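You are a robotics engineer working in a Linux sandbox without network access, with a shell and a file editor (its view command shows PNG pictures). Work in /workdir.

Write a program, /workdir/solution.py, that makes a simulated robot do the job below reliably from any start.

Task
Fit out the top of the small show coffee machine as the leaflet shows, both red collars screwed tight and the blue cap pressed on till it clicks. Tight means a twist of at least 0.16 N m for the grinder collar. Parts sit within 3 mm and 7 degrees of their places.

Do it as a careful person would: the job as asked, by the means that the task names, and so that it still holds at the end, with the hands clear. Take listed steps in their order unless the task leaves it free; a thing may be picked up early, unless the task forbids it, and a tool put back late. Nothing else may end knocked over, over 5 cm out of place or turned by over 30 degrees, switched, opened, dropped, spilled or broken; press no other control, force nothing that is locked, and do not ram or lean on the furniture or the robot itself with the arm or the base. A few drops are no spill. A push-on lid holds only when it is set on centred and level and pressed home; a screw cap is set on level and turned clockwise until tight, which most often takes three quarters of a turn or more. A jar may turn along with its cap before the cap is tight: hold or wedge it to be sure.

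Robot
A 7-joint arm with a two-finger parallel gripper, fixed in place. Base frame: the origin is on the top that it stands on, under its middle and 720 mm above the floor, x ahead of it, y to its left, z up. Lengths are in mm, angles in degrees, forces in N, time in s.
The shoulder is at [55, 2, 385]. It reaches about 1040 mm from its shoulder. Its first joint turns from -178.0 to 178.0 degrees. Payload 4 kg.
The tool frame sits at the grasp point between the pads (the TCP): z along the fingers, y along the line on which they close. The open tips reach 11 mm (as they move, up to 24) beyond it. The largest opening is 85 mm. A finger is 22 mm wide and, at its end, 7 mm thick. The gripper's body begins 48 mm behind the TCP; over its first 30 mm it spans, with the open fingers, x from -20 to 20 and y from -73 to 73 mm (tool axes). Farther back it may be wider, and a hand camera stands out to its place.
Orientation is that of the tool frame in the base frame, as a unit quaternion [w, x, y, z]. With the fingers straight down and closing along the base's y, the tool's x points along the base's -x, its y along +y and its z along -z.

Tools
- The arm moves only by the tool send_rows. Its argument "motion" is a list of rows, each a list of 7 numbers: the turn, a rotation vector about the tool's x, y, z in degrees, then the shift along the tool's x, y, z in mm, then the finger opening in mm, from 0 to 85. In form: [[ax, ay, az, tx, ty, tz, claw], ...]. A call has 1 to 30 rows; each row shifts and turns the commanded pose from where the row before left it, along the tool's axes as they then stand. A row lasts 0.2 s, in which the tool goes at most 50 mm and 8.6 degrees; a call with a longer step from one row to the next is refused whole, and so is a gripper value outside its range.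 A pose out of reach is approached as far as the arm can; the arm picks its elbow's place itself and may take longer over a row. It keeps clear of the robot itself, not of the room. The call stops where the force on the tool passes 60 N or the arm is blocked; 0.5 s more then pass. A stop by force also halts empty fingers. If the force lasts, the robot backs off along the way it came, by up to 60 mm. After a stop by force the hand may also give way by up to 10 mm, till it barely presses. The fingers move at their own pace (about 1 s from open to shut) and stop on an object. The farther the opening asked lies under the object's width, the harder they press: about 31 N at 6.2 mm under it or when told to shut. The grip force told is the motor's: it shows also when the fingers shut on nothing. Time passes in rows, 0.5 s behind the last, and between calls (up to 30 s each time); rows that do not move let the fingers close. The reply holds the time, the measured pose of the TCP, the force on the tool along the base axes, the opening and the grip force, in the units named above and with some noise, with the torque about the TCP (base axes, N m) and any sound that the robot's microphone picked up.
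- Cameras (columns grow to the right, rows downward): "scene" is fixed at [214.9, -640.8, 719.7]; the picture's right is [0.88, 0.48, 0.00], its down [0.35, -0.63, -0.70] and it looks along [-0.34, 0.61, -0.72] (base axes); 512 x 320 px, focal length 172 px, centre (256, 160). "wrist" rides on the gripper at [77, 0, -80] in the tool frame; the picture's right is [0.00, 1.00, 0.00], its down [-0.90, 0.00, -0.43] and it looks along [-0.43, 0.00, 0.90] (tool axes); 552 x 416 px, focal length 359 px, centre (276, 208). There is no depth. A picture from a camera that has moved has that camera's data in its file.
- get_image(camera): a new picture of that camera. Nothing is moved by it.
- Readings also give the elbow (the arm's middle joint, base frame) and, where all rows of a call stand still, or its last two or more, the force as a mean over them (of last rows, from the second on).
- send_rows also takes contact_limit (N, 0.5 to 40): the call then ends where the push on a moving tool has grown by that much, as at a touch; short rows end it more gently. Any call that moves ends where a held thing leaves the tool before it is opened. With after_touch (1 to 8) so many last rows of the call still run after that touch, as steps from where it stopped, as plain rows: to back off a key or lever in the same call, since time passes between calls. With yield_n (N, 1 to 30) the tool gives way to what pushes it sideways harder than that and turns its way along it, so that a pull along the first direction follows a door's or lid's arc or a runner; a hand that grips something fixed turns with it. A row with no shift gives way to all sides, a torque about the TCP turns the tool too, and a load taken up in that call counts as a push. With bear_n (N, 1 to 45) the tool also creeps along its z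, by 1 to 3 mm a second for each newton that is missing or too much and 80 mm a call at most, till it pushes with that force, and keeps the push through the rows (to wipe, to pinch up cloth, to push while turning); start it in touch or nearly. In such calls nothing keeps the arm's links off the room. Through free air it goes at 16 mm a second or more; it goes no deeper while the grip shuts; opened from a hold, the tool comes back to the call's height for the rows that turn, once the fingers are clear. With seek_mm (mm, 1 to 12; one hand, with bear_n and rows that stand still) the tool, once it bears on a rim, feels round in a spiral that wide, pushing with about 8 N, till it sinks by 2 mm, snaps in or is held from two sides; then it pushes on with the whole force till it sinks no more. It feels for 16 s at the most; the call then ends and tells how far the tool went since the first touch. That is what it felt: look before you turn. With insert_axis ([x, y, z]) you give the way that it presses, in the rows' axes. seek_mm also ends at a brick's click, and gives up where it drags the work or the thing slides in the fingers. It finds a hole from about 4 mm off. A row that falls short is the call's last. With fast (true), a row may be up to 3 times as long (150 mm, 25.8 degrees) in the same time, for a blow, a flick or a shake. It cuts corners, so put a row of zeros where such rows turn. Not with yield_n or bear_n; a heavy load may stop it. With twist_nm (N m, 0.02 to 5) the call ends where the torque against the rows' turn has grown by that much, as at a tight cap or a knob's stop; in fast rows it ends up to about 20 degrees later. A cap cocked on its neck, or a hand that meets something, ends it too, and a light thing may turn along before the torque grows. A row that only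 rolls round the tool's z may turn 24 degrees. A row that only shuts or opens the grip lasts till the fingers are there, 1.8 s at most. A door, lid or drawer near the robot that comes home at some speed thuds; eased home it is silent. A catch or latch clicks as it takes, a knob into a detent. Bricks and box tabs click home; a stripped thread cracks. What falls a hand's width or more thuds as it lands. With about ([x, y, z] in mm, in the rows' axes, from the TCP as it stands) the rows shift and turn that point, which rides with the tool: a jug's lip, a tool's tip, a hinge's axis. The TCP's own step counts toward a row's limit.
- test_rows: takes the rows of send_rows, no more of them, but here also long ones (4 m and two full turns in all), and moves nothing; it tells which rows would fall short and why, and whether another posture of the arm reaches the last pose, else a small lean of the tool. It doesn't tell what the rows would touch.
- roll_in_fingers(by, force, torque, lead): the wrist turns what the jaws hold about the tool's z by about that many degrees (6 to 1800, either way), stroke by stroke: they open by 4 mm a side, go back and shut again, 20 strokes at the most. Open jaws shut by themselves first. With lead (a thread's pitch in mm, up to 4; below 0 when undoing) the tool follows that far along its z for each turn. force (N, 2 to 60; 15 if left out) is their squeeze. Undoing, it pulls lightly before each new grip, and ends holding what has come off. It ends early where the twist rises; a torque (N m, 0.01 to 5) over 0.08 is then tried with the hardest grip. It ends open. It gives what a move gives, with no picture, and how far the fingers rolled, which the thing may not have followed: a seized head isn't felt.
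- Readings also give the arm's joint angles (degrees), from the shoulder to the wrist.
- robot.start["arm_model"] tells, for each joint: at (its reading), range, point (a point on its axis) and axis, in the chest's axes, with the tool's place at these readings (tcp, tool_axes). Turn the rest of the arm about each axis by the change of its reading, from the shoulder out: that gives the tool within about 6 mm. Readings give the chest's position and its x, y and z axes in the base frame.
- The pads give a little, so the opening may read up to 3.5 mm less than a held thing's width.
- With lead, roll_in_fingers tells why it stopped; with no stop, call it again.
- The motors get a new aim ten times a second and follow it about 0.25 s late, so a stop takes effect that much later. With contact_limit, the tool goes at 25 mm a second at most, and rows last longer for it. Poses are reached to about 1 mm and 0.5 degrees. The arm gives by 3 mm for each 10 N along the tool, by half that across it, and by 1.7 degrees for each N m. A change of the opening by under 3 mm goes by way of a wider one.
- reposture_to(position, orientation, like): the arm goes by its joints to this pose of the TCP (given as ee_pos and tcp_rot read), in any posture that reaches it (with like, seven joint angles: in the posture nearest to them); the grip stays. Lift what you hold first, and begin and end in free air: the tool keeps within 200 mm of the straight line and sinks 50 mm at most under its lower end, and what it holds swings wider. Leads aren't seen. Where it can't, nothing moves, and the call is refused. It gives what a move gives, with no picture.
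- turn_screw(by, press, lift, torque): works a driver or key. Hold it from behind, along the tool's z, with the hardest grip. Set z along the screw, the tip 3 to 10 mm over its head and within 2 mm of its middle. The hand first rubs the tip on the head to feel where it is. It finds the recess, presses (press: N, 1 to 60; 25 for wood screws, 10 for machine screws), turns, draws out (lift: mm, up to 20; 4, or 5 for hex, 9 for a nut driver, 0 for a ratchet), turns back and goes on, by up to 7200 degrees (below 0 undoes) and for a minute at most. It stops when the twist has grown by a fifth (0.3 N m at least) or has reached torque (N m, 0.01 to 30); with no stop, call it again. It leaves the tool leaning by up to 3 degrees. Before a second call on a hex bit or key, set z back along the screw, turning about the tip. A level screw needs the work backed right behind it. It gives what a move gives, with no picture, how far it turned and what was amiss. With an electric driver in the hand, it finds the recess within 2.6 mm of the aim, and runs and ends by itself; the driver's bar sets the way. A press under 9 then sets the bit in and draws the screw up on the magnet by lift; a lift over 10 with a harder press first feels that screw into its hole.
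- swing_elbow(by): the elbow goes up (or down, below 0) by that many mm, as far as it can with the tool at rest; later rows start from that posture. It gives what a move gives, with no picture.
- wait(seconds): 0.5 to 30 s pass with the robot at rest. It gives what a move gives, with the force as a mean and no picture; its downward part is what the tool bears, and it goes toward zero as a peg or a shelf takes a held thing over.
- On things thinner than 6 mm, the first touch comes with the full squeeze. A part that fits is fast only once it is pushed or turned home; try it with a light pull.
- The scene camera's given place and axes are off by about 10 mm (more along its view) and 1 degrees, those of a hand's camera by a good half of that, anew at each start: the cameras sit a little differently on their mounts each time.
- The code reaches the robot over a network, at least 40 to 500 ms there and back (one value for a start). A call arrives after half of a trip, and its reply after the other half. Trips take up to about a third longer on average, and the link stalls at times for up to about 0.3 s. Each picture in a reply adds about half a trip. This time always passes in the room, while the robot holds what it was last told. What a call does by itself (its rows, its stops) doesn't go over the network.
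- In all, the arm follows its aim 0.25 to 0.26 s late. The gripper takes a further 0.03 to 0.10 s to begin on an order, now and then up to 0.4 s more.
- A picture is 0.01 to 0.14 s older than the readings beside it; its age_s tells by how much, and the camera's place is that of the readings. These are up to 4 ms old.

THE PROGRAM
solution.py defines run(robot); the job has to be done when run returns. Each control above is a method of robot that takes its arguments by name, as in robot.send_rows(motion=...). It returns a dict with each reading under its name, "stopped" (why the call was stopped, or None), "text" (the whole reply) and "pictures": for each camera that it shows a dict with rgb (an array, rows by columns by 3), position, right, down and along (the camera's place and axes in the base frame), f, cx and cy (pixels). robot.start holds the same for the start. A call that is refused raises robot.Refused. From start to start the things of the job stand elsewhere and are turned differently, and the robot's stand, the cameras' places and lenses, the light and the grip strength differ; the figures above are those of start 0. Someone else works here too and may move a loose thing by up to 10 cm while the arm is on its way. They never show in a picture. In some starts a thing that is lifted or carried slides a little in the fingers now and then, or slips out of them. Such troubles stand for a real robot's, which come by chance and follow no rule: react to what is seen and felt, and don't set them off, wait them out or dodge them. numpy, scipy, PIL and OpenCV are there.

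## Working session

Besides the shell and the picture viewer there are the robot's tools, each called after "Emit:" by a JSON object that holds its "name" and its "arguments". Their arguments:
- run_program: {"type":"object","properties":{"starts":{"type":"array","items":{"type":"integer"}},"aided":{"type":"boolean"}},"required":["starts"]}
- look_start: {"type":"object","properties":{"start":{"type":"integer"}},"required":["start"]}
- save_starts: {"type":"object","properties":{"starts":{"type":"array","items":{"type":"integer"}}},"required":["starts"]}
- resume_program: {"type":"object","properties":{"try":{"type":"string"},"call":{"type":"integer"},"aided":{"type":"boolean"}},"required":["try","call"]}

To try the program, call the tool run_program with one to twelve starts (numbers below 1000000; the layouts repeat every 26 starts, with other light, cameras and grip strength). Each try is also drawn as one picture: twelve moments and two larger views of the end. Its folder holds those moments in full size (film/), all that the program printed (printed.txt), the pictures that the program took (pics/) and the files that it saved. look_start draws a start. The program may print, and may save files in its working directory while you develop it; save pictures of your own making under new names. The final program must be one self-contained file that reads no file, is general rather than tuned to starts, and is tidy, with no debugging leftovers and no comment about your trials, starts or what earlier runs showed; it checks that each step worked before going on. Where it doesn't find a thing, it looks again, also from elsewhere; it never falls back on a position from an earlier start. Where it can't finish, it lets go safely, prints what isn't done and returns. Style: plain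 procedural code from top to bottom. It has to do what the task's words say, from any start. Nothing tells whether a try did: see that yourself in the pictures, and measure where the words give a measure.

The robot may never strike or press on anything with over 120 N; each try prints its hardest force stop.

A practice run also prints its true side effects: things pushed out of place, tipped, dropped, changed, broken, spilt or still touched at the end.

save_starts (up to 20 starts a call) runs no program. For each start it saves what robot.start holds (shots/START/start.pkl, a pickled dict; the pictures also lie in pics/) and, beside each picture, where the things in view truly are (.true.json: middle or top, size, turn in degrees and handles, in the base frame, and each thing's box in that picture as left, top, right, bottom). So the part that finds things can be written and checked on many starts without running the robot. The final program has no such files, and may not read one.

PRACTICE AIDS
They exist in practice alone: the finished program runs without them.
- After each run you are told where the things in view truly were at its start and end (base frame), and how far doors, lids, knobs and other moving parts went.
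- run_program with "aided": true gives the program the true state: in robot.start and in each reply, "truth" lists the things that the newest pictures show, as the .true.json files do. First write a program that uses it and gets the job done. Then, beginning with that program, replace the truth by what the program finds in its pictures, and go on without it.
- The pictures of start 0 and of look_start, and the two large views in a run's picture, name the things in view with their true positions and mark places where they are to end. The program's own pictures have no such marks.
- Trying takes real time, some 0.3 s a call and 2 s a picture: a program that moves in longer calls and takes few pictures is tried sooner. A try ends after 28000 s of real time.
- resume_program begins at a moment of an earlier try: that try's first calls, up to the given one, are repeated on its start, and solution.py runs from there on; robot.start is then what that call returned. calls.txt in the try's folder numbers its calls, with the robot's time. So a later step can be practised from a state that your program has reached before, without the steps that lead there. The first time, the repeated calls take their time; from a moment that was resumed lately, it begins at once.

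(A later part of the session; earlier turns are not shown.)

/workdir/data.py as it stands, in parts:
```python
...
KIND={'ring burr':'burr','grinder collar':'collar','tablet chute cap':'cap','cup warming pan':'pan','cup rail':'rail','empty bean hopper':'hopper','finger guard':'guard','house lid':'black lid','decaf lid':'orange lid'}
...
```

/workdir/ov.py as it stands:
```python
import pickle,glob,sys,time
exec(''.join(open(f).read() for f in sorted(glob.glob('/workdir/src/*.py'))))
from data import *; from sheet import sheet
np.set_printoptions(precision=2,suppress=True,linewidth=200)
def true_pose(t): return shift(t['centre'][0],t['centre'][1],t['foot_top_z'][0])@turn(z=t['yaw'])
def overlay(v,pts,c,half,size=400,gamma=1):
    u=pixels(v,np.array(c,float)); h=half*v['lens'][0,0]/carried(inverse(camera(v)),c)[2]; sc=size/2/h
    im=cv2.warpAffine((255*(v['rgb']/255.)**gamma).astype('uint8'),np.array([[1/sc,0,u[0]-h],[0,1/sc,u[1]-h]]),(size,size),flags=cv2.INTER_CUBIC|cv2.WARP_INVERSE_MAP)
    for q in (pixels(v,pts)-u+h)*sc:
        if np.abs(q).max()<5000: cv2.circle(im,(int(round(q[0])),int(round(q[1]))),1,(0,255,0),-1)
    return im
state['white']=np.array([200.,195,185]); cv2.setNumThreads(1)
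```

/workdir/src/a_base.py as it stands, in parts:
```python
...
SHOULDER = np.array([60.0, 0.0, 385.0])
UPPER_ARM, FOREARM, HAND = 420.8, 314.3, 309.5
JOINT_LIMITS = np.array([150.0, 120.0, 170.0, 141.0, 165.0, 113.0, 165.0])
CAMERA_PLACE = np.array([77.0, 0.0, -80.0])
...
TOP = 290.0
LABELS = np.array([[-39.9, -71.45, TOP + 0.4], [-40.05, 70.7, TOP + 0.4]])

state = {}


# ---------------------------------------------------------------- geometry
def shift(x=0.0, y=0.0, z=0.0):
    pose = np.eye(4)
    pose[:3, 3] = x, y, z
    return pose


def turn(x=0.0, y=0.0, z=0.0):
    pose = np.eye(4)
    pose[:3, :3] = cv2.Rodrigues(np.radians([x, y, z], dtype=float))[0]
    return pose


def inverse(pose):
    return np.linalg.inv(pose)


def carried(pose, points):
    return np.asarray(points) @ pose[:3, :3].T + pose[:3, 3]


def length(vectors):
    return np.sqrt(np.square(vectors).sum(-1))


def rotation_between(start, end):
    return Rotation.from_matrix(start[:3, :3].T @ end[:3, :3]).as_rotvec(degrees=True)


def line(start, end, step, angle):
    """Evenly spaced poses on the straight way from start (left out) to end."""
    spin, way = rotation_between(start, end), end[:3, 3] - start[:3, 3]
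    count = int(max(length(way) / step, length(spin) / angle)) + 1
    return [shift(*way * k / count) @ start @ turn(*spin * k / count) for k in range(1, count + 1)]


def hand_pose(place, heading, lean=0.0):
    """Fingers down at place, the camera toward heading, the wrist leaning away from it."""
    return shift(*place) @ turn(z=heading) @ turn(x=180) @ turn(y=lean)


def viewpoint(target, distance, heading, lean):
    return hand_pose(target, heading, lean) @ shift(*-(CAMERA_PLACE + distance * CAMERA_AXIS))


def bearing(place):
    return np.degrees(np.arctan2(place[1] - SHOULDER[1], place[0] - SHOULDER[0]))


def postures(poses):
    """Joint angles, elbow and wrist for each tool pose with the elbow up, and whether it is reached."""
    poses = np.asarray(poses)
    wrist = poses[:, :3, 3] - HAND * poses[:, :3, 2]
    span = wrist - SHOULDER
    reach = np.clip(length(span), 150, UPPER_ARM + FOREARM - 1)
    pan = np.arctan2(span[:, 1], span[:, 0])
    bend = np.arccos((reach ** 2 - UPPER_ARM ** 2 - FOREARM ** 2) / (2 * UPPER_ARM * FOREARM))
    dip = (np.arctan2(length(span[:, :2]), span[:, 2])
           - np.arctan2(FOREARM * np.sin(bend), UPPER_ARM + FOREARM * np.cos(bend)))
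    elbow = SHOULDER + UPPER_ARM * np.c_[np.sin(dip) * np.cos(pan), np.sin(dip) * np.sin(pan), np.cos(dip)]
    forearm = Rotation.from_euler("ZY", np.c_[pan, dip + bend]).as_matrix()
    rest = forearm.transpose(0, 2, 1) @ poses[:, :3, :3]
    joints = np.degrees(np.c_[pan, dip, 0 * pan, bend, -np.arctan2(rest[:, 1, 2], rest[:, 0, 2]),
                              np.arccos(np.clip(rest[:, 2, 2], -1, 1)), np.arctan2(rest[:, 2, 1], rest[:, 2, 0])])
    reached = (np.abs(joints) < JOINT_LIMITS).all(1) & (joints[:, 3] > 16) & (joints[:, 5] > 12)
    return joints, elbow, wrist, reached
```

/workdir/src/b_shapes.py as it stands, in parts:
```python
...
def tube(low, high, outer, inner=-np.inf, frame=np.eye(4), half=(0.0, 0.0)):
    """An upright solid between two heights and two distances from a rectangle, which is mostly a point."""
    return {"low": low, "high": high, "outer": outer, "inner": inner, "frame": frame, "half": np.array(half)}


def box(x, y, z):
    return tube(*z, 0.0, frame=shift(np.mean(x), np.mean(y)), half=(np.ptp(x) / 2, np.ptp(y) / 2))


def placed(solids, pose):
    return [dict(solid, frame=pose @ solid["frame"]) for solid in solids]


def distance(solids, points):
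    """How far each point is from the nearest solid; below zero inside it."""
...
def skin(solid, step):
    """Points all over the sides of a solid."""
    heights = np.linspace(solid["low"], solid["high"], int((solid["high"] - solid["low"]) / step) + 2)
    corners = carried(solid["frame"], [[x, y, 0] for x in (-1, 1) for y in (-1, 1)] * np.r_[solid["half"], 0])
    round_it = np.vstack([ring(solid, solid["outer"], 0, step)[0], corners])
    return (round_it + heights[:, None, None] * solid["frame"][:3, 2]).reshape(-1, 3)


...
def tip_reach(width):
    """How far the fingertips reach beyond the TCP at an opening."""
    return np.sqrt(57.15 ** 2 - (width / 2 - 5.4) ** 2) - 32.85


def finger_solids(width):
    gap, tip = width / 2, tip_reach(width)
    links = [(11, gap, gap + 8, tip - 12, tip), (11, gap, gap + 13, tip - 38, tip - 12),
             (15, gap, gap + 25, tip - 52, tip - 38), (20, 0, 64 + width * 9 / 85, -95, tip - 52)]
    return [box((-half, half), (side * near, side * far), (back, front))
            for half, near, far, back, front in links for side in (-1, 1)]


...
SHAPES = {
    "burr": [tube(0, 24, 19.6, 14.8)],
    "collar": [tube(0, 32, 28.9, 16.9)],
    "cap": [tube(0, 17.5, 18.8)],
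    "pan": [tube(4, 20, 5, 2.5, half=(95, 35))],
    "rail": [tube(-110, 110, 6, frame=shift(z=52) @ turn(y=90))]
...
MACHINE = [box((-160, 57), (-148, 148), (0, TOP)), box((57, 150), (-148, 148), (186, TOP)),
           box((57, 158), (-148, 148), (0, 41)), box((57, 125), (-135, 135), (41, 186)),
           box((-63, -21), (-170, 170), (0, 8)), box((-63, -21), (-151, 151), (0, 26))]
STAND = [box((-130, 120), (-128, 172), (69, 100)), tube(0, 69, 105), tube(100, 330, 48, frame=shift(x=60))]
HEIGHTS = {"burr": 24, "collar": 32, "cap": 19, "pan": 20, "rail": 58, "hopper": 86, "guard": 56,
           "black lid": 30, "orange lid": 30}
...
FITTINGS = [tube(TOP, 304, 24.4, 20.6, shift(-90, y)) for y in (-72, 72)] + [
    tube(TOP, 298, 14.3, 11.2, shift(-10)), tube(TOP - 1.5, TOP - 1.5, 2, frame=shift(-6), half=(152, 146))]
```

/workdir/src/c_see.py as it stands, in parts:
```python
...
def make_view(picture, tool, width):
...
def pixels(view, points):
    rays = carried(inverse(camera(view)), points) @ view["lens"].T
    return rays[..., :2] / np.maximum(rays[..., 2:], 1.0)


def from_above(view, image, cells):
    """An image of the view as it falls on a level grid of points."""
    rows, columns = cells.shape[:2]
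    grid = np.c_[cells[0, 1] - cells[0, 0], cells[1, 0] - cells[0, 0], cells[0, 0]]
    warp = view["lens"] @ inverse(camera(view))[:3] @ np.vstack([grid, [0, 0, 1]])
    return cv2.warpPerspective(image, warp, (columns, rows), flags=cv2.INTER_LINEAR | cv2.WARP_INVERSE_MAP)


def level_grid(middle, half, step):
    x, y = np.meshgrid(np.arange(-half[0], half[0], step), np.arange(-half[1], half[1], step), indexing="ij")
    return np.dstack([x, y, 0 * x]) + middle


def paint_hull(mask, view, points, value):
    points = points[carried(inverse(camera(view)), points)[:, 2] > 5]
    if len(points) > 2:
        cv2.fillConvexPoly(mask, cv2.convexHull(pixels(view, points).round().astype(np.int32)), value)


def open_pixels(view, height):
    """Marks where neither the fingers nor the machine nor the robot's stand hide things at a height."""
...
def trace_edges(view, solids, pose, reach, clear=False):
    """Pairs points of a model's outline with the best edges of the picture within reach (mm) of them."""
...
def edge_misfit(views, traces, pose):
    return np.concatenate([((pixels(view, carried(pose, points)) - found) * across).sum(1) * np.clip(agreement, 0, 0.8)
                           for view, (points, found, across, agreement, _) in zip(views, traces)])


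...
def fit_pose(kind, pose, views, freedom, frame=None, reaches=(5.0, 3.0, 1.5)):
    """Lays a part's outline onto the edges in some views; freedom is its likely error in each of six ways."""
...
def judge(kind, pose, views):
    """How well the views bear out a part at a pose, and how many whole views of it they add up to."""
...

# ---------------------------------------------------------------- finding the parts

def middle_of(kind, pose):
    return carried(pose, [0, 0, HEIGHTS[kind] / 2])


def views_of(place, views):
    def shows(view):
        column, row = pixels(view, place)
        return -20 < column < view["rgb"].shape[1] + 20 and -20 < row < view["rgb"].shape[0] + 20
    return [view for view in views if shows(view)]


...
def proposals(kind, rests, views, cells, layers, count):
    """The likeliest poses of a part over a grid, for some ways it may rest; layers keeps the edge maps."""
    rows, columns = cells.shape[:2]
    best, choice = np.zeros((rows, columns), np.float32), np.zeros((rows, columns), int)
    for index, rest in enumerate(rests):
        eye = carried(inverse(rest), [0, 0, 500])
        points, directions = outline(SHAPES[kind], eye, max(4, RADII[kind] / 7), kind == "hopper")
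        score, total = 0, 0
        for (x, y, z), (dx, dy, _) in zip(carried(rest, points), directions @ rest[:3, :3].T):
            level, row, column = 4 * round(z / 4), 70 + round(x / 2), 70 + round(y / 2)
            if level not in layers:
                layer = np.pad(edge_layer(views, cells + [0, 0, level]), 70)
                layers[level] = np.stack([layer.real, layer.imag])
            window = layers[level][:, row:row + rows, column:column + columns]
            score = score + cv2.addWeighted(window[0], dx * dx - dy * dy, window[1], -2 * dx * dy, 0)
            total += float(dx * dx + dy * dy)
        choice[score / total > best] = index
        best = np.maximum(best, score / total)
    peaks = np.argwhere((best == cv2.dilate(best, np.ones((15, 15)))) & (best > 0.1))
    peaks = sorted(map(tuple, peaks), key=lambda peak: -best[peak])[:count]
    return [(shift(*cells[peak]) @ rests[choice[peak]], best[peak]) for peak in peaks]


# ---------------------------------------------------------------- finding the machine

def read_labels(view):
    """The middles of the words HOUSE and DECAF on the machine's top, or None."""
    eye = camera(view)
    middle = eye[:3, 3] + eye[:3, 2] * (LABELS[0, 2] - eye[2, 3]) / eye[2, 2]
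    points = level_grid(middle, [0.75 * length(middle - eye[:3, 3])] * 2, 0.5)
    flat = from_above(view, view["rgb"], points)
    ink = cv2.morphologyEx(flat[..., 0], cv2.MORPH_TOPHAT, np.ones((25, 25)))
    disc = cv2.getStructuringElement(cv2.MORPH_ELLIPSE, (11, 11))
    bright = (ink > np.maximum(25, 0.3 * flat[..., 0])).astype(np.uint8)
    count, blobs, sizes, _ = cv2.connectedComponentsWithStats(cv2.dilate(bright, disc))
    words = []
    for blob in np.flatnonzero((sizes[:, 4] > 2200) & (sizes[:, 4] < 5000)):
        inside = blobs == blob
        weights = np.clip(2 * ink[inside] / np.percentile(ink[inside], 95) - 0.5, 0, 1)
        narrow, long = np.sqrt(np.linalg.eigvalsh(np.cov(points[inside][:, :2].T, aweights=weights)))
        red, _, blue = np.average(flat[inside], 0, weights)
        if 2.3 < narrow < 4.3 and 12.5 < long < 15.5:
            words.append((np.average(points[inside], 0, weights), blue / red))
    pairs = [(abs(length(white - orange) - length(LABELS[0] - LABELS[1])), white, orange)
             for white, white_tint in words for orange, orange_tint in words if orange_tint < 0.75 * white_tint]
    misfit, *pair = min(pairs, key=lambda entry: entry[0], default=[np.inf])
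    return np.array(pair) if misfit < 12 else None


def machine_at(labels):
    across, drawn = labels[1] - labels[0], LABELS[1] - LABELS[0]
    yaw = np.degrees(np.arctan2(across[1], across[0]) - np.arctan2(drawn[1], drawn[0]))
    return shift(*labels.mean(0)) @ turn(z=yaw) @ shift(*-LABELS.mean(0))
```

```bash
cd /workdir && python3 - <<'E'
s=open('src/a_base.py').read()
s=s[:s.index('def postures')].rstrip()+'\n'
s=s.replace('UPPER_ARM, FOREARM, HAND = 420.8, 314.3, 309.5','UPPER_ARM, FOREARM, HAND, WRIST_OFFSET = 420.8, 314.3, 309.5, 24.6')
s=s.replace('''
state = {}
''','''HOUSE, DECAF = (-90.0, -72.0), (-90.0, 72.0)

# The leaflet's steps: the part, what it is called, and where the middle of its foot belongs.
STEPS = [("burr", "house burr", (*HOUSE, 290.0)), ("burr", "decaf burr", (*DECAF, 290.0)),
         ("collar", "house collar", (*HOUSE, 296.0)), ("collar", "decaf collar", (*DECAF, 296.0)),
         ("cap", "blue cap", (-10.0, 0.0, 290.5)),
         ("pan", "warming pan", (82.2, 0.0, 290.0)), ("rail", "cup rail", (34.0, 0.0, 290.0)),
         ("hopper", "house hopper", (*HOUSE, 314.0)), ("hopper", "decaf hopper", (*DECAF, 314.0)),
         ("guard", "house guard", (*HOUSE, 332.0)), ("guard", "decaf guard", (*DECAF, 332.0)),
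         ("black lid", "house lid", (*HOUSE, 393.0)), ("orange lid", "decaf lid", (*DECAF, 393.0))]

state = {}
''')
open('src/a_base.py','w').write(s)
s=open('src/b_shapes.py').read()
s=s.replace('''STAND = [box((-130, 120), (-128, 172), (69, 100)), tube(0, 69, 105), tube(100, 330, 48, frame=shift(x=60))]''',
'''STAND = [box((-130, 120), (-128, 172), (69, 100)), tube(0, 69, 105), tube(100, 300, 48, frame=shift(x=60)),
         tube(100, 1000, 30, frame=shift(-95, 137))]
HAND_SOLIDS = [box((-38, 38), (-43, 43), (-142, -78)), box((38, 95), (-19, 19), (-116, -76)),
               box((-54, -38), (-22, 22), (-124, -82)), box((-40, 77), (-47, 47), (-172, -138)),
               tube(-260, -172, 46), tube(-340, -260, 58)]''')
s+='''BODIES = dict(SHAPES, pan=[tube(0, 20, 5, half=(95, 35))],
              hopper=[tube(0, 25, 20), tube(25, 39, 38, 22), tube(39, 53, 56, 40), tube(53, 86, 58, 55)])
LONG_PARTS = ("pan", "rail")

# Bounds on red over green, blue over green and brightness, all relative to the table.
COLOURS = {"orange lid": ((1.35, 0.0, 0.2), (9.0, 0.72, 2.0)), "collar": ((1.5, 0.75, 0.08), (9.0, 1.3, 0.8)),
           "cap": ((0.0, 1.3, 0.1), (0.8, 9.0, 1.2)), "black lid": ((0.8, 0.8, 0.0), (1.2, 1.25, 0.42))}
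GREY = ((0.8, 0.8, 0.1), (1.25, 1.25, 2.0))
'''
open('src/b_shapes.py','w').write(s)

s=open('src/c_see.py').read()
a=s.index('# ---------------------------------------------------------------- finding the parts'); b=s.index('# ---------------------------------------------------------------- finding the machine')
parts,mach=s[a:b],s[b:]
open('src/c_see.py','w').write(s[:a].rstrip()+'\n')
parts=parts.replace("return [(shift(*cells[peak]) @ rests[choice[peak]], best[peak]) for peak in peaks]","return [shift(*cells[peak]) @ rests[choice[peak]] for peak in peaks]")
mach=mach.replace("    count, blobs, sizes, _ =","    _, blobs, sizes, _ =")
open('src/e_find.py','w').write('\n\n'+mach+'''

def calibrate(views):
    """Finds the machine's pose together with how the camera sits on its mount."""
    readings = [(view, read_labels(view)) for view in views]
    marks = [(view, pixels(view, labels)) for view, labels in readings if labels is not None]
    if len(marks) < 4:
        return False
    mount, machine = state["mount_error"], state["machine"]

    def label_misfit(x):
        state["mount_error"] = mount @ shift(*x[:3]) @ turn(*x[3:6])
        state["machine"] = machine @ shift(*x[6:8]) @ turn(z=x[8])
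        return np.ravel([pixels(view, carried(state["machine"], LABELS)) - seen for view, seen in marks])

    change = least_squares(label_misfit, np.zeros(9), loss="soft_l1", f_scale=0.3).x
    label_misfit(change)
    traces = [trace_edges(view, FITTINGS, state["machine"], 1.2) for view in views]
    change = least_squares(lambda x: np.r_[np.tile(label_misfit(x), 50), edge_misfit(views, traces, state["machine"])],
                           change, loss="cauchy", f_scale=0.4).x
    return np.median(np.abs(label_misfit(change))) < 0.5


def find_machine():
    for x, y in ((300, 30), (300, 180), (300, -120), (420, 30), (300, 330), (360, -270)):
        labels = read_labels(take_view()) if reposture(viewpoint((x, y, TOP), 400, 0, 10)) else None
        if labels is not None:
            break
    else:
        raise RuntimeError("the coffee machine was not found")
    state["machine"] = machine_at(labels)
    views = [take_view()]
    for farther in (0, 40, 80):
        for back, far, heading, lean in ((0, 270, -110, 0), (0, 230, -70, 10), (50, 200, 0, -10),
                                         (0, 190, 0, 8), (0, 230, 70, 5), (0, 270, 110, 0)):
            path = route(viewpoint(labels.mean(0) - [back, 0, 0], far + farther, heading, lean))
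            if path:
                travel(path)
                views.append(take_view())
        calibrate(views)
        if calibrate(views):
            return
    raise RuntimeError("the machine's top could not be measured")


'''+parts+'''def rest_poses(kind, tipped):
    """The ways a part can lie on a level surface, with its middle over the origin."""
    if not tipped:
        return [turn(z=yaw) for yaw in (range(0, 180, 3) if kind in LONG_PARTS else [0])]
    poses = []
    for tilt, height in TIPPED.get(kind, []):
        yaws = range(0, 360, 4) if kind in LONG_PARTS else range(0, 360, 8) if tilt < 180 else [0]
        poses += [shift(z=height) @ turn(z=yaw) @ turn(x=tilt) @ shift(z=-HEIGHTS[kind] / 2) for yaw in yaws]
    return poses


def body_points(kind, pose, step=12):
    return carried(pose, np.vstack([skin(solid, step) for solid in BODIES[kind]]))


def bodies(parts):
    return [solid for part in parts for solid in placed(BODIES[part["kind"]], part["pose"])]


def confirmed(kind, pose, views, reaches=(4.0, 2.0)):
    """The part lying near pose as the views show it, or None."""
    views = views_of(middle_of(kind, pose), views)
    if not views:
        return None
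    turns = kind in LONG_PARTS or abs(pose[2, 2]) < 0.99
    pose = fit_pose(kind, pose, views, np.array([5, 5, 0, 0, 0, 4 * turns]), shift(*middle_of(kind, pose)), reaches)
    mark, looks, (red, green, blue) = judge(kind, pose, views)
    low, high = COLOURS.get(kind, GREY)
    colour = np.array([red / green, blue / green, green])
    if mark < PASS_MARKS[kind] or looks < 0.15 or (colour < low).any() or (colour > high).any():
        return None
    return {"kind": kind, "pose": pose, "mark": mark}


def missing(kind):
    known = state["loose"] + state["fitted"] + [state["held"]] * bool(state["held"])
    return sum(step[0] == kind for step in STEPS) - sum(part["kind"] == kind for part in known)


def search(views, cells):
    """Looks over a level grid for all parts whose place isn't known, upright ones first."""
    layers = {}
    for tipped in (False, True):
        for kind in filter(missing, PASS_MARKS):
            poses = proposals(kind, rest_poses(kind, tipped), views, cells, layers, 40)
            found = [confirmed(kind, pose, views) for pose in [pose for pose in poses if has_room(kind, pose)][:8]]
            for part in sorted(filter(None, found), key=lambda part: -part["mark"]):
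                if missing(kind) and has_room(kind, part["pose"]):
                    state["loose"].append(part)


def has_room(kind, pose):
    """Whether a part could be at pose without being inside something known."""
    others = state["loose"] + state["fitted"]
    fixed = placed(MACHINE[:3], state["machine"]) + STAND
    apart = all(length(middle_of(kind, pose) - middle_of(other["kind"], other["pose"])) > 33 for other in others)
    return apart and distance(bodies(others) + fixed, body_points(kind, pose)).min() > -4


def map_table(views):
    """Notes where the table is bare, and takes whatever else stands on it for a tall obstacle."""
    cells = level_grid(*TABLE, 4.0)
    bare, busy = np.zeros(cells.shape[:2], np.uint8), np.full(cells.shape[:2], np.inf)
    for view in views:
        seen = open_pixels(view, 0).copy()
        for part in state["loose"]:
            paint_hull(seen, view, body_points(part["kind"], part["pose"]), 0)
        seen = cv2.erode(seen, np.ones((7, 7)))
        sharp = seen * (np.abs(view["edges"]) > 0.5)
        light = (view["rgb"] > 0.6 * state["white"]).all(2)
        bare |= from_above(view, seen * light * (sharp == 0), cells)
        density = from_above(view, cv2.blur(sharp.astype(np.float32), (25, 25)), cells)
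        busy = np.where(from_above(view, seen, cells), np.minimum(busy, density), busy)
    state["room"] = cells, 4 * cv2.distanceTransform(cv2.medianBlur(bare, 3), cv2.DIST_L2, 5)
    clutter = cv2.morphologyEx(np.uint8((busy > 0.1) & (busy < 2)), cv2.MORPH_CLOSE, np.ones((7, 7)))
    clutter = cv2.morphologyEx(clutter, cv2.MORPH_OPEN, np.ones((15, 15)))
    for contour in cv2.findContours(clutter, cv2.RETR_EXTERNAL, cv2.CHAIN_APPROX_NONE)[0]:
        middle, size, yaw = cv2.minAreaRect(np.float32(cells[contour[:, 0, 1], contour[:, 0, 0], :2]))
        state["clutter"] += [tube(0, height, 0.0, frame=shift(*middle) @ turn(z=yaw), half=np.array(size) / 2 - inset)
                             for height, inset in ((70, 12), (270, 27))]


def survey():
    """Finds the loose parts on both sides of the machine and in front of it."""
    y = state["machine"][1, 3]
    spots = [(130, y + 270), (170, 620), (400, 600), (380, y + 270), (560, y + 110), (560, y - 110),
             (380, y - 270), (440, -500), (220, -500), (190, min(-230, y - 250))]
    views = [view for spot in spots for view in look_at((*spot, 0), 520)]
    cells = level_grid((330, 50, 0), (170, 600), 8.0)
    state["white"] = np.median(np.vstack([from_above(view, view["rgb"], cells)[
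        from_above(view, open_pixels(view, 0), cells) > 0] for view in views]), 0)
    state.update(loose=[], clutter=[])
    search(views, level_grid(*TABLE, 2.0))
    if any(map(missing, PASS_MARKS)):
        nooks = carried(state["machine"], [(-185, -130, 0), (100, -165, 0), (185, 0, 0), (100, 165, 0), (-185, 130, 0)])
        views += [view for nook in nooks for view in look_at(nook, 470)]
        search(views, level_grid(*TABLE, 2.0))
    map_table(views)
''')
open('src/b_shapes.py','a').write('''PASS_MARKS = {"orange lid": 0.65, "collar": 0.6, "cap": 0.6, "black lid": 0.7, "hopper": 0.5, "pan": 0.55,
              "rail": 0.36, "burr": 0.55, "guard": 0.48}
TIPPED = {"hopper": [(53, 38)]}
TABLE = (250, 60, 0), (350, 790)
''')
E
cat > src/d_move.py <<'E'


# ---------------------------------------------------------------- the arm and what it must keep clear of

def postures(poses):
    """Joint angles, elbow and wrist for each tool pose with the elbow up, and whether it is reached."""
    poses = np.asarray(poses)
    wrist = poses[:, :3, 3] - HAND * poses[:, :3, 2]
    span = wrist - SHOULDER
    out = np.sqrt(np.maximum(length(span[:, :2]) ** 2 - WRIST_OFFSET ** 2, 1))
    reach = np.clip(np.hypot(out, span[:, 2]), 150, UPPER_ARM + FOREARM - 1)
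    pan = np.arctan2(span[:, 1], span[:, 0]) + np.arctan2(WRIST_OFFSET, out)
    bend = np.arccos((reach ** 2 - UPPER_ARM ** 2 - FOREARM ** 2) / (2 * UPPER_ARM * FOREARM))
    dip = np.arctan2(out, span[:, 2]) - np.arctan2(FOREARM * np.sin(bend), UPPER_ARM + FOREARM * np.cos(bend))
    elbow = SHOULDER + Rotation.from_euler("ZY", np.c_[pan, dip]).apply([0, -18, UPPER_ARM])
    rest = Rotation.from_euler("ZY", np.c_[pan, dip + bend]).inv().as_matrix() @ poses[:, :3, :3]
    side = np.where((rest[:, 0, 2] < 0) & (np.abs(rest[:, 1, 2]) < 0.07), -1, 1)
    roll = np.where(np.abs(rest[:, 1, 2]) < 0.07, 0, np.arctan2(rest[:, 1, 2], rest[:, 0, 2]))
    twist = np.arctan2(rest[:, 1, 0] - rest[:, 0, 1], -rest[:, 0, 0] - rest[:, 1, 1])
    joints = np.degrees(np.c_[pan, dip, 0 * pan, bend, -roll, side * np.arccos(np.clip(rest[:, 2, 2], -1, 1)),
                              twist + roll])
    reached = (np.abs(joints) < JOINT_LIMITS).all(1) & (joints[:, 3] > 20) & (out > 110)
    return joints, elbow, wrist, reached


def obstacles(but=None):
    parts = [part for part in state["loose"] + state["fitted"] if part is not but]
    return placed(MACHINE + FITTINGS[:3], state["machine"]) + STAND + state["clutter"] + bodies(parts)


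def gaps(solids, poses, points):
    """For each tool pose, the least distance from some points that ride on the tool to the solids."""
    cloud = points @ poses[:, :3, :3].transpose(0, 2, 1) + poses[:, None, :3, 3]
    middles, spread = cloud.mean(1), length(points - points.mean(0)).max()
    least = np.full(len(poses), 40.0)
    for solid in solids:
        near = distance([solid], middles) < spread + least
        if near.any():
            least[near] = np.minimum(least[near], distance([solid], cloud[near]).min(1))
    return least


def clearances(poses, solids, opening):
    """For each tool pose, the room left round the fingers and round the rest of the arm."""
    poses = np.asarray(poses)
    _, elbow, wrist, reached = postures(poses)
    share = np.linspace(0, 1, 12)[:, None, None]
    upper_arm = distance(solids, SHOULDER + (0.15 + 0.85 * share) * (elbow - SHOULDER)).min(0) - 80
    forearm = distance(solids, elbow + share * (wrist - elbow)).min(0) - 62
    links = finger_solids(opening)
    tips = np.vstack([skin(solid, 7) for solid in links[:4]])
    knuckles = np.vstack([skin(solid, 16) for solid in links[4:]])
    hand = np.vstack([skin(solid, 20) for solid in HAND_SOLIDS])
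    table = [tube(-99, 0, 2000)]
    fingers, rest = np.full((2, len(poses)), -99.0)
    reached &= gaps(table, poses, tips) > 1
    fingers[reached] = gaps(solids, poses[reached], tips)
    rest[reached] = np.minimum(gaps(solids + table, poses[reached], knuckles) - 1,
                               gaps(solids + table, poses[reached], hand) - 5)
    return fingers, np.minimum(rest, np.minimum(upper_arm, forearm))


def is_clear(poses, solids, opening, load=None, margin=0.0):
    """Whether the arm, with a load's points given in the tool frame, can pass through the poses."""
    return (np.min(clearances(poses, solids, opening)) > 0
            and (load is None or gaps(solids, np.asarray(poses), load).min() > margin))


def polar(pose):
    """A tool pose as the wrist's bearing, distance and height, and the hand's two tilts and twist."""
    wrist = pose[:3, 3] - HAND * pose[:3, 2]
    hand = turn(z=-bearing(wrist)) @ pose @ turn(x=180)
    axis = np.cross([0, 0, 1], hand[:3, 2])
    tilt = axis * np.degrees(np.arctan2(length(axis), hand[2, 2])) / (length(axis) + 1e-12)
    twist = rotation_between(turn(*tilt), hand)[2]
    return np.array([bearing(wrist), length((wrist - SHOULDER)[:2]), wrist[2], *tilt[:2], twist])


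def from_polar(values):
    pan, out, height, tilt_x, tilt_y, twist = values
    wrist = shift(*SHOULDER[:2]) @ turn(z=pan) @ shift(out, 0, height)
    return wrist @ turn(tilt_x, tilt_y) @ turn(z=twist) @ turn(x=180) @ shift(z=HAND)


def swing(*poses):
    """Closely spaced poses that swing round the robot from each pose to the next; the first is left out."""
    path = []
    for start, end in zip(map(polar, poses), map(polar, poses[1:])):
        change = np.abs(end - start)
        tilt = length(change[3:5])
        way = np.radians(change[0]) * (max(start[1], end[1]) + 100) + length(change[1:3]) + np.radians(tilt) * HAND
        count = int(max(way / 35, (change[0] + tilt + change[5]) / 7)) + 1
        path += [from_polar(values) for values in np.linspace(start, end, count + 1)[1:]]
    return path


def raised(pose, height):
    """The pose with the TCP lifted to a height, and drawn in or out as far as the arm needs."""
    values = polar(pose)
    values[2] += max(0, height - pose[2, 3])
    nearest = 260 if height > 500 else 0
    values[1] = np.clip(values[1], nearest, np.sqrt(max(712 ** 2 - (values[2] - SHOULDER[2]) ** 2, 260 ** 2)))
    return from_polar(values)


def climb(pose):
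    """The way up from a pose to the height at which the hand crosses the machine."""
    return [pose] + swing(pose, raised(pose, 250), raised(pose, 460), raised(pose, 535))


def load_points():
    held = state["held"]
    return body_points(held["kind"], inverse(held["hold"])) if held else None


def route(goal):
    """A clear way from where the tool is to goal, or None."""
    up, down = climb(state["tool"]), climb(goal)
    for path in (swing(state["tool"], goal), up[1:] + swing(up[-1], down[-1]) + down[-2::-1]):
        if is_clear(path, obstacles(), max(state["claw"], state["reply"]["width"]), load_points(), 6.0):
            return path
    return None


# ---------------------------------------------------------------- moving

def note(reply):
    """Keeps a reply's readings, and notices when the held part has gone."""
    w, x, y, z = reply["tcp_rot"]
    state["tool"] = shift(*reply["ee_pos"])
    state["tool"][:3, :3] = Rotation.from_quat([x, y, z, w]).as_matrix()
    state["reply"] = reply
    state["sounds"] += str(reply.get("heard", ""))
    held = state["held"]
    if held and ("left the tool" in str(reply["stopped"]) or reply["width"] < 0.4 * held["width"]):
        state.update(held=None, lost_at=state["tool"][:3, 3])
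        raise RuntimeError(f"the {held['kind']} slipped out of the fingers")
    return reply


def send(rows, **options):
    motion = [[float(value) for value in row] + [float(state["claw"])] for row in rows]
    return note(state["robot"].send_rows(motion=motion, **options))


def set_fingers(opening):
    state["claw"] = opening
    return send([STILL])["width"]


def follow(poses, **options):
    """Takes the tool through closely spaced poses; tells whether nothing stopped it."""
    poses = line(state["tool"], poses[0], 45, 8) + poses[1:]
    rows = [[*rotation_between(a, b), *(inverse(a) @ b)[:3, 3]] for a, b in zip([state["tool"]] + poses, poses)]
    return not any(send(rows[k:k + 30], **options)["stopped"] for k in range(0, len(rows), 30))


def move(pose, step=20.0, **options):
    return follow(line(state["tool"], pose, step, 7.0), **options)


def settle(pose, within=0.35):
    """Corrects the tool's pose until it reads right."""
    for _ in range(5):
        if length(pose[:3, 3] - state["tool"][:3, 3]) < within > length(rotation_between(state["tool"], pose)):
            return
        move(pose, 10)


def reposture(pose):
    """Goes to pose by the joints and ends with the elbow up."""
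    x, y, z, w = Rotation.from_matrix(pose[:3, :3]).as_quat().tolist()
    try:
        reply = state["robot"].reposture_to(position=pose[:3, 3].tolist(), orientation=[w, x, y, z],
                                            like=postures([pose])[0][0].tolist())
    except state["robot"].Refused:
        return False
    return not note(reply)["stopped"]


def travel(path):
    """Follows a way, and at the end of its high part puts the arm back into the posture it was planned for."""
    last_high = max((k + 1 for k, pose in enumerate(path) if pose[2, 3] > 520), default=len(path))
    for stretch in filter(None, (path[:last_high], path[last_high:])):
        for k in range(0, len(stretch), 25):
            if not follow(stretch[k:k + 25]):
                raise RuntimeError(f"the arm was stopped on its way ({state['reply']['stopped']})")
        astray = np.abs(postures(stretch[-1:])[0][0] - state["reply"]["joint angles"])
        if stretch[-1][2, 3] > 520 and (astray[2] > 6 or astray.max() > 40):
            reposture(stretch[-1])


def go_to(pose):
    path = route(pose)
    if not path:
        raise RuntimeError("no clear way was found")
    travel(path)


def take_view():
    picture = state["robot"].get_image(camera="wrist")["pictures"]["wrist"]
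    return make_view(picture, state["tool"], state["reply"]["width"])


def look_at(place, far, aside=0.0):
    """Takes a view of a place from as nearly overhead as gives a free sight of it; a list, empty if none does."""
    place = np.asarray(place, float)
    choices = np.array([(swerve, lean, more) for swerve in range(-120, 121, 20)
                        for lean in (25, 15, 5, -5, -15) for more in (0, 70, -70)])
    poses = np.array([viewpoint(place, far + more, bearing(place) + swerve, lean) for swerve, lean, more in choices])
    share = np.linspace(0.1, 1, 20)[:, None, None]
    sight = place + share * (poses[:, :3, :3] @ CAMERA_PLACE + poses[:, :3, 3] - place)
    free = distance(placed(MACHINE, state["machine"]) + STAND, sight) / (0.3 + share[..., 0])
    merit = np.minimum(free.min(0), 60) - np.abs(choices - [aside, 25, 0]) @ [0.1, 0.2, 0.1]
    merit[~postures(poses)[3]] = -np.inf
    state["claw"] = 85
    for index in np.argsort(-merit)[:40]:
        path = route(poses[index]) if np.min(clearances(poses[[index]], obstacles(), 85)) > 15 else None
        if path:
            travel(path)
            return [take_view()]
    return []
E
cat > src/f_work.py <<'E'


# ---------------------------------------------------------------- choosing grips

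def holds(kind):
    """The ways to hold a part: tool poses in the part's frame, each with what speaks against it."""
    width, _, lowest, aim = GRIPS[kind]
    if kind == "hopper":
        spots = [(shift(0, side * 56.5, aim), 0) for side in (-1, 1)]
    elif kind == "rail":
        spots = [(shift(along, 0, aim) @ turn(x=roll), 0.1 * abs(along) + 0.25 * abs(roll))
                 for along in (-40, 0, 40) for roll in (-32, -24, -12, 0, 12, 24, 32)]
    else:
        spots = [(shift(along, 0, aim), 0.1 * abs(along)) for along in ((-30, 0, 30) if kind == "pan" else (0,))]
    ways = []
    for lean in (0, -8, 8, -16, 16, -24, 24, -33, 33, -43, 43):
        depth = min(14, (aim - lowest - 11 * abs(np.sin(np.radians(lean)))) / np.cos(np.radians(lean)))
        grip = hand_pose((0, 0, 0), 0, lean) @ shift(z=depth - tip_reach(width))
        ways += [(spot @ grip, cost + 0.15 * abs(lean) + 0.003 * lean ** 2) for spot, cost in spots]
    return ways


def spins(kind):
    """The turns about its axis after which a part is the same as before."""
    return [turn(z=yaw) for yaw in range(0, 360, 180 if kind in LONG_PARTS else 10)]


def merits(poses, solids, opening):
    """How good each tool pose is to work in; minus infinity where it can't be taken."""
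    fingers, rest = clearances(poses, solids, opening)
    joints = postures(poses)[0]
    slant = np.degrees(np.arccos(np.clip(-np.asarray(poses)[:, 2, 2], -1, 1)))
    strain = 0.02 * np.abs(joints[:, 6]) + 0.02 * np.abs(joints[:, 4]) + 0.2 * np.maximum(0, 45 - joints[:, 3])
    merit = 1.5 * np.minimum(fingers, 8) + 0.7 * np.minimum(rest, 20) - strain - 0.002 * slant ** 2
    return np.where(np.minimum(fingers, rest) > 0, merit, -np.inf)


def best_first(merit, count):
    return [index for index in np.argsort(-merit)[:count] if merit[index] > -np.inf]


def plan_placing(kind, hold, goal, solids):
    """The goal spun so that the arm can best bring the held part down onto it, or None."""
    opening = min(85, GRIPS[kind][0] + 14)
    goals = [goal @ spin for spin in spins(kind)]
    for index in best_first(merits([pose @ hold for pose in goals], solids, opening), 8):
        if is_clear(climb(shift(z=HOVER) @ goals[index] @ hold), solids, opening, body_points(kind, inverse(hold)), 8):
            return goals[index]
    return None


def plan_picking(part, goals, solids):
    """A hold, the tool pose and opening to take the part with it, and a goal that it can be brought to; or None."""
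    kind = part["kind"]
    ways = [(hold, part["pose"] @ spin @ hold, cost) for hold, cost in holds(kind) for spin in spins(kind)]
    snug = min(5, distance(solids, body_points(kind, part["pose"])).min() - 1)
    for opening in (GRIPS[kind][1], min(85, GRIPS[kind][0] + 7)):
        merit = merits([way[1] for way in ways], solids, opening) - [way[2] for way in ways]
        for index in best_first(merit, 40):
            hold, tool, _ = ways[index]
            back = tool @ shift(z=-STANDOFF)
            load = body_points(kind, inverse(hold))
            if (is_clear(line(tool, back, 10, 5), solids, opening, load, snug)
                    and is_clear(climb(back), solids, opening, load, 8)):
                for goal in goals:
                    if plan_placing(kind, hold, goal, solids) is not None:
                        return hold, tool, opening, goal
    return None


# ---------------------------------------------------------------- picking up

def forget(part):
    state["loose"] = [other for other in state["loose"] if other is not part]


def look_round(place):
    """Looks afresh at the loose parts near a place on the table."""
    place = np.array([*place[:2], 0.0])
    views = look_at(place, 480, -30) + look_at(place, 480, 30)
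    for part in state["loose"]:
        if judge(part["kind"], part["pose"], views)[1] > 0.8 and not confirmed(part["kind"], part["pose"], views):
            forget(part)
    if views:
        search(views, level_grid(place, (260, 260), 2.0))


def find(kind):
    """The loose parts of a kind; looks where a part was lost, then all over, if any part is missing."""
    if state["lost_at"] is not None:
        look_round(state["lost_at"])
        state["lost_at"] = None
    if not any(part["kind"] == kind for part in state["loose"]):
        survey()
    parts = [part for part in state["loose"] if part["kind"] == kind]
    if not parts:
        raise RuntimeError(f"no loose {kind} was found")
    return parts


def check_place(part, views):
    """Measures a part anew; gives up on it where it is no longer there."""
    seen = confirmed(part["kind"], part["pose"], views)
    if not seen or judge(part["kind"], seen["pose"], views[-1:])[0] < 0.6 * PASS_MARKS[part["kind"]]:
        forget(part)
        state["lost_at"] = part["pose"][:3, 3]
        raise RuntimeError(f"the {part['kind']} is no longer where it was")
    part["pose"] = seen["pose"]


def pick(part, goals):
    """Takes a part up from where it lies, and tells which of the goals the grip is good for."""
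    kind = part["kind"]
    views = look_at(middle_of(kind, part["pose"]), 400)
    check_place(part, views)
    plan = plan_picking(part, goals, obstacles(part))
    if not plan:
        raise RuntimeError(f"there is no room to grip the {kind}")
    hold, tool, state["claw"], goal = plan
    grip = inverse(part["pose"]) @ tool
    go_to(tool @ shift(z=-STANDOFF))
    views = views if kind in LONG_PARTS else []
    for back in (STANDOFF, 35):
        move(part["pose"] @ grip @ shift(z=-back), 10, contact_limit=8)
        views.append(take_view())
        check_place(part, views)
    tool = part["pose"] @ grip
    settle(tool @ shift(z=-28))
    if not move(tool, 5, contact_limit=8) and length(state["tool"][:3, 3] - tool[:3, 3]) > 3:
        raise RuntimeError(f"the fingers met something beside the {kind}")
    settle(tool, 0.5)
    width = set_fingers(0)
    if abs(width - GRIPS[kind][0]) > min(4, 0.7 * GRIPS[kind][0]):
        set_fingers(plan[2])
        raise RuntimeError(f"the fingers missed the {kind}")
    x, _, z = (inverse(tool) @ state["tool"])[:3, 3]
    hold = hold @ shift(x, 0, z) @ turn(y=rotation_between(tool, state["tool"])[1])
    forget(part)
    state["held"] = {"kind": kind, "hold": hold, "width": width, "home": part["pose"]}
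    check_hold()
    move(tool @ shift(z=-STANDOFF), 10)
    return goal


def check_hold():
    """Measures how the part sits in the fingers."""
    held = state["held"]
    view = take_view()
    return fit_pose(held["kind"], state["tool"] @ inverse(held["hold"]), [view], np.array([4, 0.3, 4, 0.3, 4, 0.3]), state["tool"] @ shift(z=12))


# ---------------------------------------------------------------- putting down

def lower(target, force):
    """Goes down toward a little under target until something is felt; tells how far above it the tool ends."""
    move(shift(z=target[2, 3] - 2 - state["tool"][2, 3]) @ state["tool"], 1.5, contact_limit=force)
    return state["tool"][2, 3] - target[2, 3]


def press(force, rows=8, **options):
    down = (-state["tool"][2, :3]).tolist()
    return send([STILL] * rows, bear_n=force, insert_axis=down, **options)


def bring_over(goal):
    """Carries the held part to just above goal; gives the tool pose that puts it there."""
    held = state["held"]
    goal = plan_placing(held["kind"], held["hold"], goal, obstacles())
    if goal is None:
        raise RuntimeError(f"there is no room to put the {held['kind']} down")
    go_to(shift(z=HOVER) @ goal @ held["hold"])
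    check_hold()
    return goal @ held["hold"]


def release():
    held, state["held"] = state["held"], None
    set_fingers(min(85, held["width"] + 14))
    move(state["tool"] @ shift(z=-25), 8)
    move(shift(z=50) @ state["tool"])


def seat(goal):
    """Feels the held part into its seat, trying all round the aim where it lands on a rim."""
    kind = state["held"]["kind"]
    entry, enough = SEATING[kind]
    target = bring_over(goal)
    move(shift(z=entry + 12) @ target, 10, contact_limit=6)
    tries = [(0, 0)] + [(far, angle) for far in (1.2, 2.4, 3.6) for angle in np.arange(0, 360, 72 / far)]
    for far, angle in tries:
        aim = shift(*(turn(z=angle) @ shift(far))[:2, 3]) @ target
        settle(shift(z=entry + 2.5) @ aim)
        if lower(aim, 6) < enough:
            return
        move(shift(z=aim[2, 3] + entry + 4 - state["tool"][2, 3]) @ state["tool"], 5)
    raise RuntimeError(f"the {kind} did not go into its seat")


def hand_over(pose, opening, height):
    """Brings the empty hand, fingers straight down, to a height over a fitted part."""
    poses = [hand_pose(pose[:3, 3] + [0, 0, height], heading) for heading in range(-180, 180, 10)]
    tool = poses[np.argmax(merits([shift(z=40) @ pose for pose in poses], obstacles(), opening))]
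    state["claw"] = opening
    go_to(shift(z=40) @ tool)
    settle(shift(z=25) @ tool)
    move(tool, 5, contact_limit=6)
    return tool


def tighten(goal):
    """Screws a collar down until the wrist feels it is tight."""
    settle(hand_over(goal, 74, 18 + tip_reach(58)))
    for _ in range(6):
        reply = note(state["robot"].roll_in_fingers(by=1800, force=30, torque=TIGHT, lead=2))
        if reply["stopped"]:
            break
    set_fingers(0)
    for _ in range(25):
        if send([[0, 0, 1, 0, 0, 0]] + [STILL] * 3)["wrist_torque"][2] > TIGHT:
            break
    set_fingers(74)
    move(shift(z=75) @ state["tool"], 10)


def press_home(goal):
    """Presses the cap with the shut fingertips until it clicks."""
    hand_over(goal, 0, HEIGHTS["cap"] + tip_reach(0))
    for force in (20, 30, 42):
        press(force)
        if "snap" in state["sounds"] or "click" in state["sounds"]:
            break
    move(shift(z=60) @ state["tool"], 10)
    set_fingers(60)


def sits_right(kind, goal, views):
    pose = fit_pose(kind, goal, views, np.array([2, 2, 4, 3, 3, kind in LONG_PARTS]), reaches=(3.0, 2.0, 1.5))
    off = length(middle_of(kind, pose) - middle_of(kind, goal))
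    return judge(kind, pose, views)[0] > 0.3 and off < 3 and length(rotation_between(goal, pose)) < 6


def seat_pose(kind, place):
    return state["machine"] @ shift(*place) @ turn(z=90 * (kind in LONG_PARTS))


def fit(kind, place):
    goal = seat_pose(kind, place)
    part = min(find(kind), key=lambda part: np.sign(place[1]) * -part["pose"][1, 3])
    pick(part, [goal])
    state["sounds"] = ""
    seat(goal)
    release()
    state["fitted"].append({"kind": kind, "pose": goal})
    if kind == "collar":
        tighten(goal)
    if kind == "cap":
        press_home(goal)
    sits_right(kind, goal, [take_view()])


def run(robot):
    state.update(robot=robot, claw=85, sounds="", mount_error=np.eye(4), held=None, lost_at=None,
                 loose=[], fitted=[], clutter=[])
    note(robot.start)
    find_machine()
    survey()
    for kind, name, place in STEPS:
        for _ in range(3):
            try:
                fit(kind, place)
                break
            except RuntimeError as trouble:
                print(f"{name}: {trouble}")
                if state["held"]:
                    return
                move(state["tool"] @ shift(z=-40))
        else:
            return
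    look_at(carried(state["machine"], [-20, 0, 330]), 380)
E
python3 - <<'E'
s=open('/workdir/src/b_shapes.py').read()
s+='''
# Width in the fingers, opening on the way to it, and in the part's frame the lowest height
# for the fingertips and the height at which the pads' middle line crosses the part.
GRIPS = {"burr": (39.6, 58, 9, 19), "collar": (57.7, 76, 9, 21), "cap": (37.8, 56, 3, 12), "pan": (80, 85, 3, 14),
         "rail": (12, 34, 0, 52), "hopper": (3, 22, 66, 82), "guard": (14, 34, 37, 48),
         "black lid": (22, 42, 15, 25), "orange lid": (22, 42, 15, 25)}
# How high above its place a part first meets its seat, and how near to it it has to come in the fingers.
SEATING = {"burr": (14, 8), "collar": (9, 7.5), "cap": (8, 3), "pan": (6, 2), "rail": (11, 2), "hopper": (14, 3),
           "guard": (10, 2.5), "black lid": (7, 2), "orange lid": (7, 2)}
STILL = [0] * 6
STANDOFF, HOVER = 90, 60
TIGHT = 0.3
'''
open('/workdir/src/b_shapes.py','w').write(s)
E
cat > t_plan.py <<'E'
from ov import *
lay=pickle.load(open('layouts.pkl','rb'))
def setup(s):
    ym,L=lay[s]; state.update(machine=shift(327,ym),fitted=[],held=None,loose=[],clutter=[])
    for t in L:
        if t['name'] in KIND:
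            P=true_pose(t) if not t['tilt'] else shift(*t['centre'])@turn(z=-58)@turn(x=53)@shift(z=-43)
            state['loose'].append(dict(kind=KIND[t['name']],pose=P))
        else: state['clutter'].append(tube(0,t['size'][2],0.,frame=true_pose(t),half=np.array(t['size'][:2])/2))
def one(s):
    setup(s); o=[]; t0=time.time()
    for kind,name,place in STEPS:
        goal=seat_pose(kind,place); part=min([p for p in state['loose'] if p['kind']==kind],key=lambda part: np.sign(place[1]) * -part["pose"][1, 3])
        p=plan_picking(part,[goal],obstacles(part))
        if not p: o.append(f'**{name} {part["pose"][:2,3].astype(int)}')
        else:
            sl=np.degrees(np.arccos(-p[0][2,2])); c=np.ravel(clearances([p[1]],obstacles(part),p[2]))
            if sl>20 or c[1]<10 or c[0]<5: o.append(f'{name} {sl:.0f}deg {c.astype(int)}')
        forget(part); state['fitted'].append(dict(kind=kind,pose=goal))
    return f'{s} y{lay[s][0]} {time.time()-t0:.0f}s '+'; '.join(o)
if __name__=='__main__':
    from multiprocessing import Pool
    print('\n'.join(Pool(2).map(one,eval(sys.argv[1]))))
E
export OMP_NUM_THREADS=1 OPENBLAS_NUM_THREADS=1; python3 - <<'E'
import sys; sys.path.insert(0,'/workdir')
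from ov import *
old={}; exec(open('dev/old_base.py').read(),old)
P=[hand_pose((400,100,400),h,l) for h,l in ((0,0),(60,0),(-70,20),(100,-15))]
print(postures(P)[0],old['postures'](P)[0],[np.abs(from_polar(polar(p))-p).max() for p in P],sep='\n')
E
time python3 t_plan.py "range(26)"
```

```text
[[  20.37    7.28    0.     99.92   -0.     72.81  -20.37]
 [  20.37    7.28    0.     99.92   -0.     72.81   39.63]
 [  37.17    9.29    0.    101.08   19.63   76.55 -112.94]
 [  32.54   10.03    0.     98.6    14.17   77.61   63.65]]
[[  16.39    7.39    0.     99.79    0.     72.83  -16.39]
 [  16.39    7.39    0.     99.79    0.     72.83   43.61]
 [  33.29    9.4     0.    100.95   20.12   75.34 -109.41]
 [  28.75   10.14    0.     98.47   14.58   76.74   67.22]]
[np.float64(1.4210854715202004e-14), np.float64(1.1102230246251565e-16), np.float64(2.7893065634998493e-10), np.float64(2.978310931212036e-10)]
0 y50 2s house burr 8deg [22  8]; decaf lid 24deg [40 18]
1 y-50 2s 
2 y50 3s 
3 y0 2s **house burr [ 145 -130]; house guard 8deg [40  5]; **decaf guard [488 197]
4 y100 2s house burr 16deg [10  4]; decaf guard 24deg [40  0]
5 y-50 2s **house burr [ 381 -223]; house guard 16deg [40  4]; **decaf guard [529  80]
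6 y50 4s **house burr [517 105]; house collar 16deg [24  9]
7 y50 3s house guard 16deg [22  4]
8 y50 2s house burr 16deg [24  9]; house guard 16deg [40  8]; decaf guard 24deg [40  0]
9 y50 6s **house collar [518 -94]; **cup rail [514 158]
10 y100 5s **house burr [505 -44]; house collar 16deg [13  1]
11 y50 4s **house burr [512  88]; decaf guard 16deg [40  9]; house lid 24deg [40 17]
12 y100 3s **house collar [ 171 -104]; **blue cap [509  23]; decaf guard 24deg [40 19]
13 y50 2s **decaf hopper [ 68 313]
14 y50 3s **house burr [506  55]; house guard 16deg [40  7]
15 y50 2s 
16 y50 3s house burr 16deg [11  5]; **blue cap [ 209 -120]; house guard 16deg [40  9]
17 y50 2s 
18 y-50 2s house lid 24deg [40 20]
19 y50 3s decaf guard 24deg [40  1]
20 y50 3s **cup rail [212 232]; house guard 16deg [40  9]
21 y50 2s 
22 y50 3s house guard 16deg [40  1]
23 y50 3s **cup rail [350 230]
24 y150 6s **house guard [347 -25]
25 y50 3s 
real	0m41.306s
user	1m17.249s
sys	0m1.258s
```

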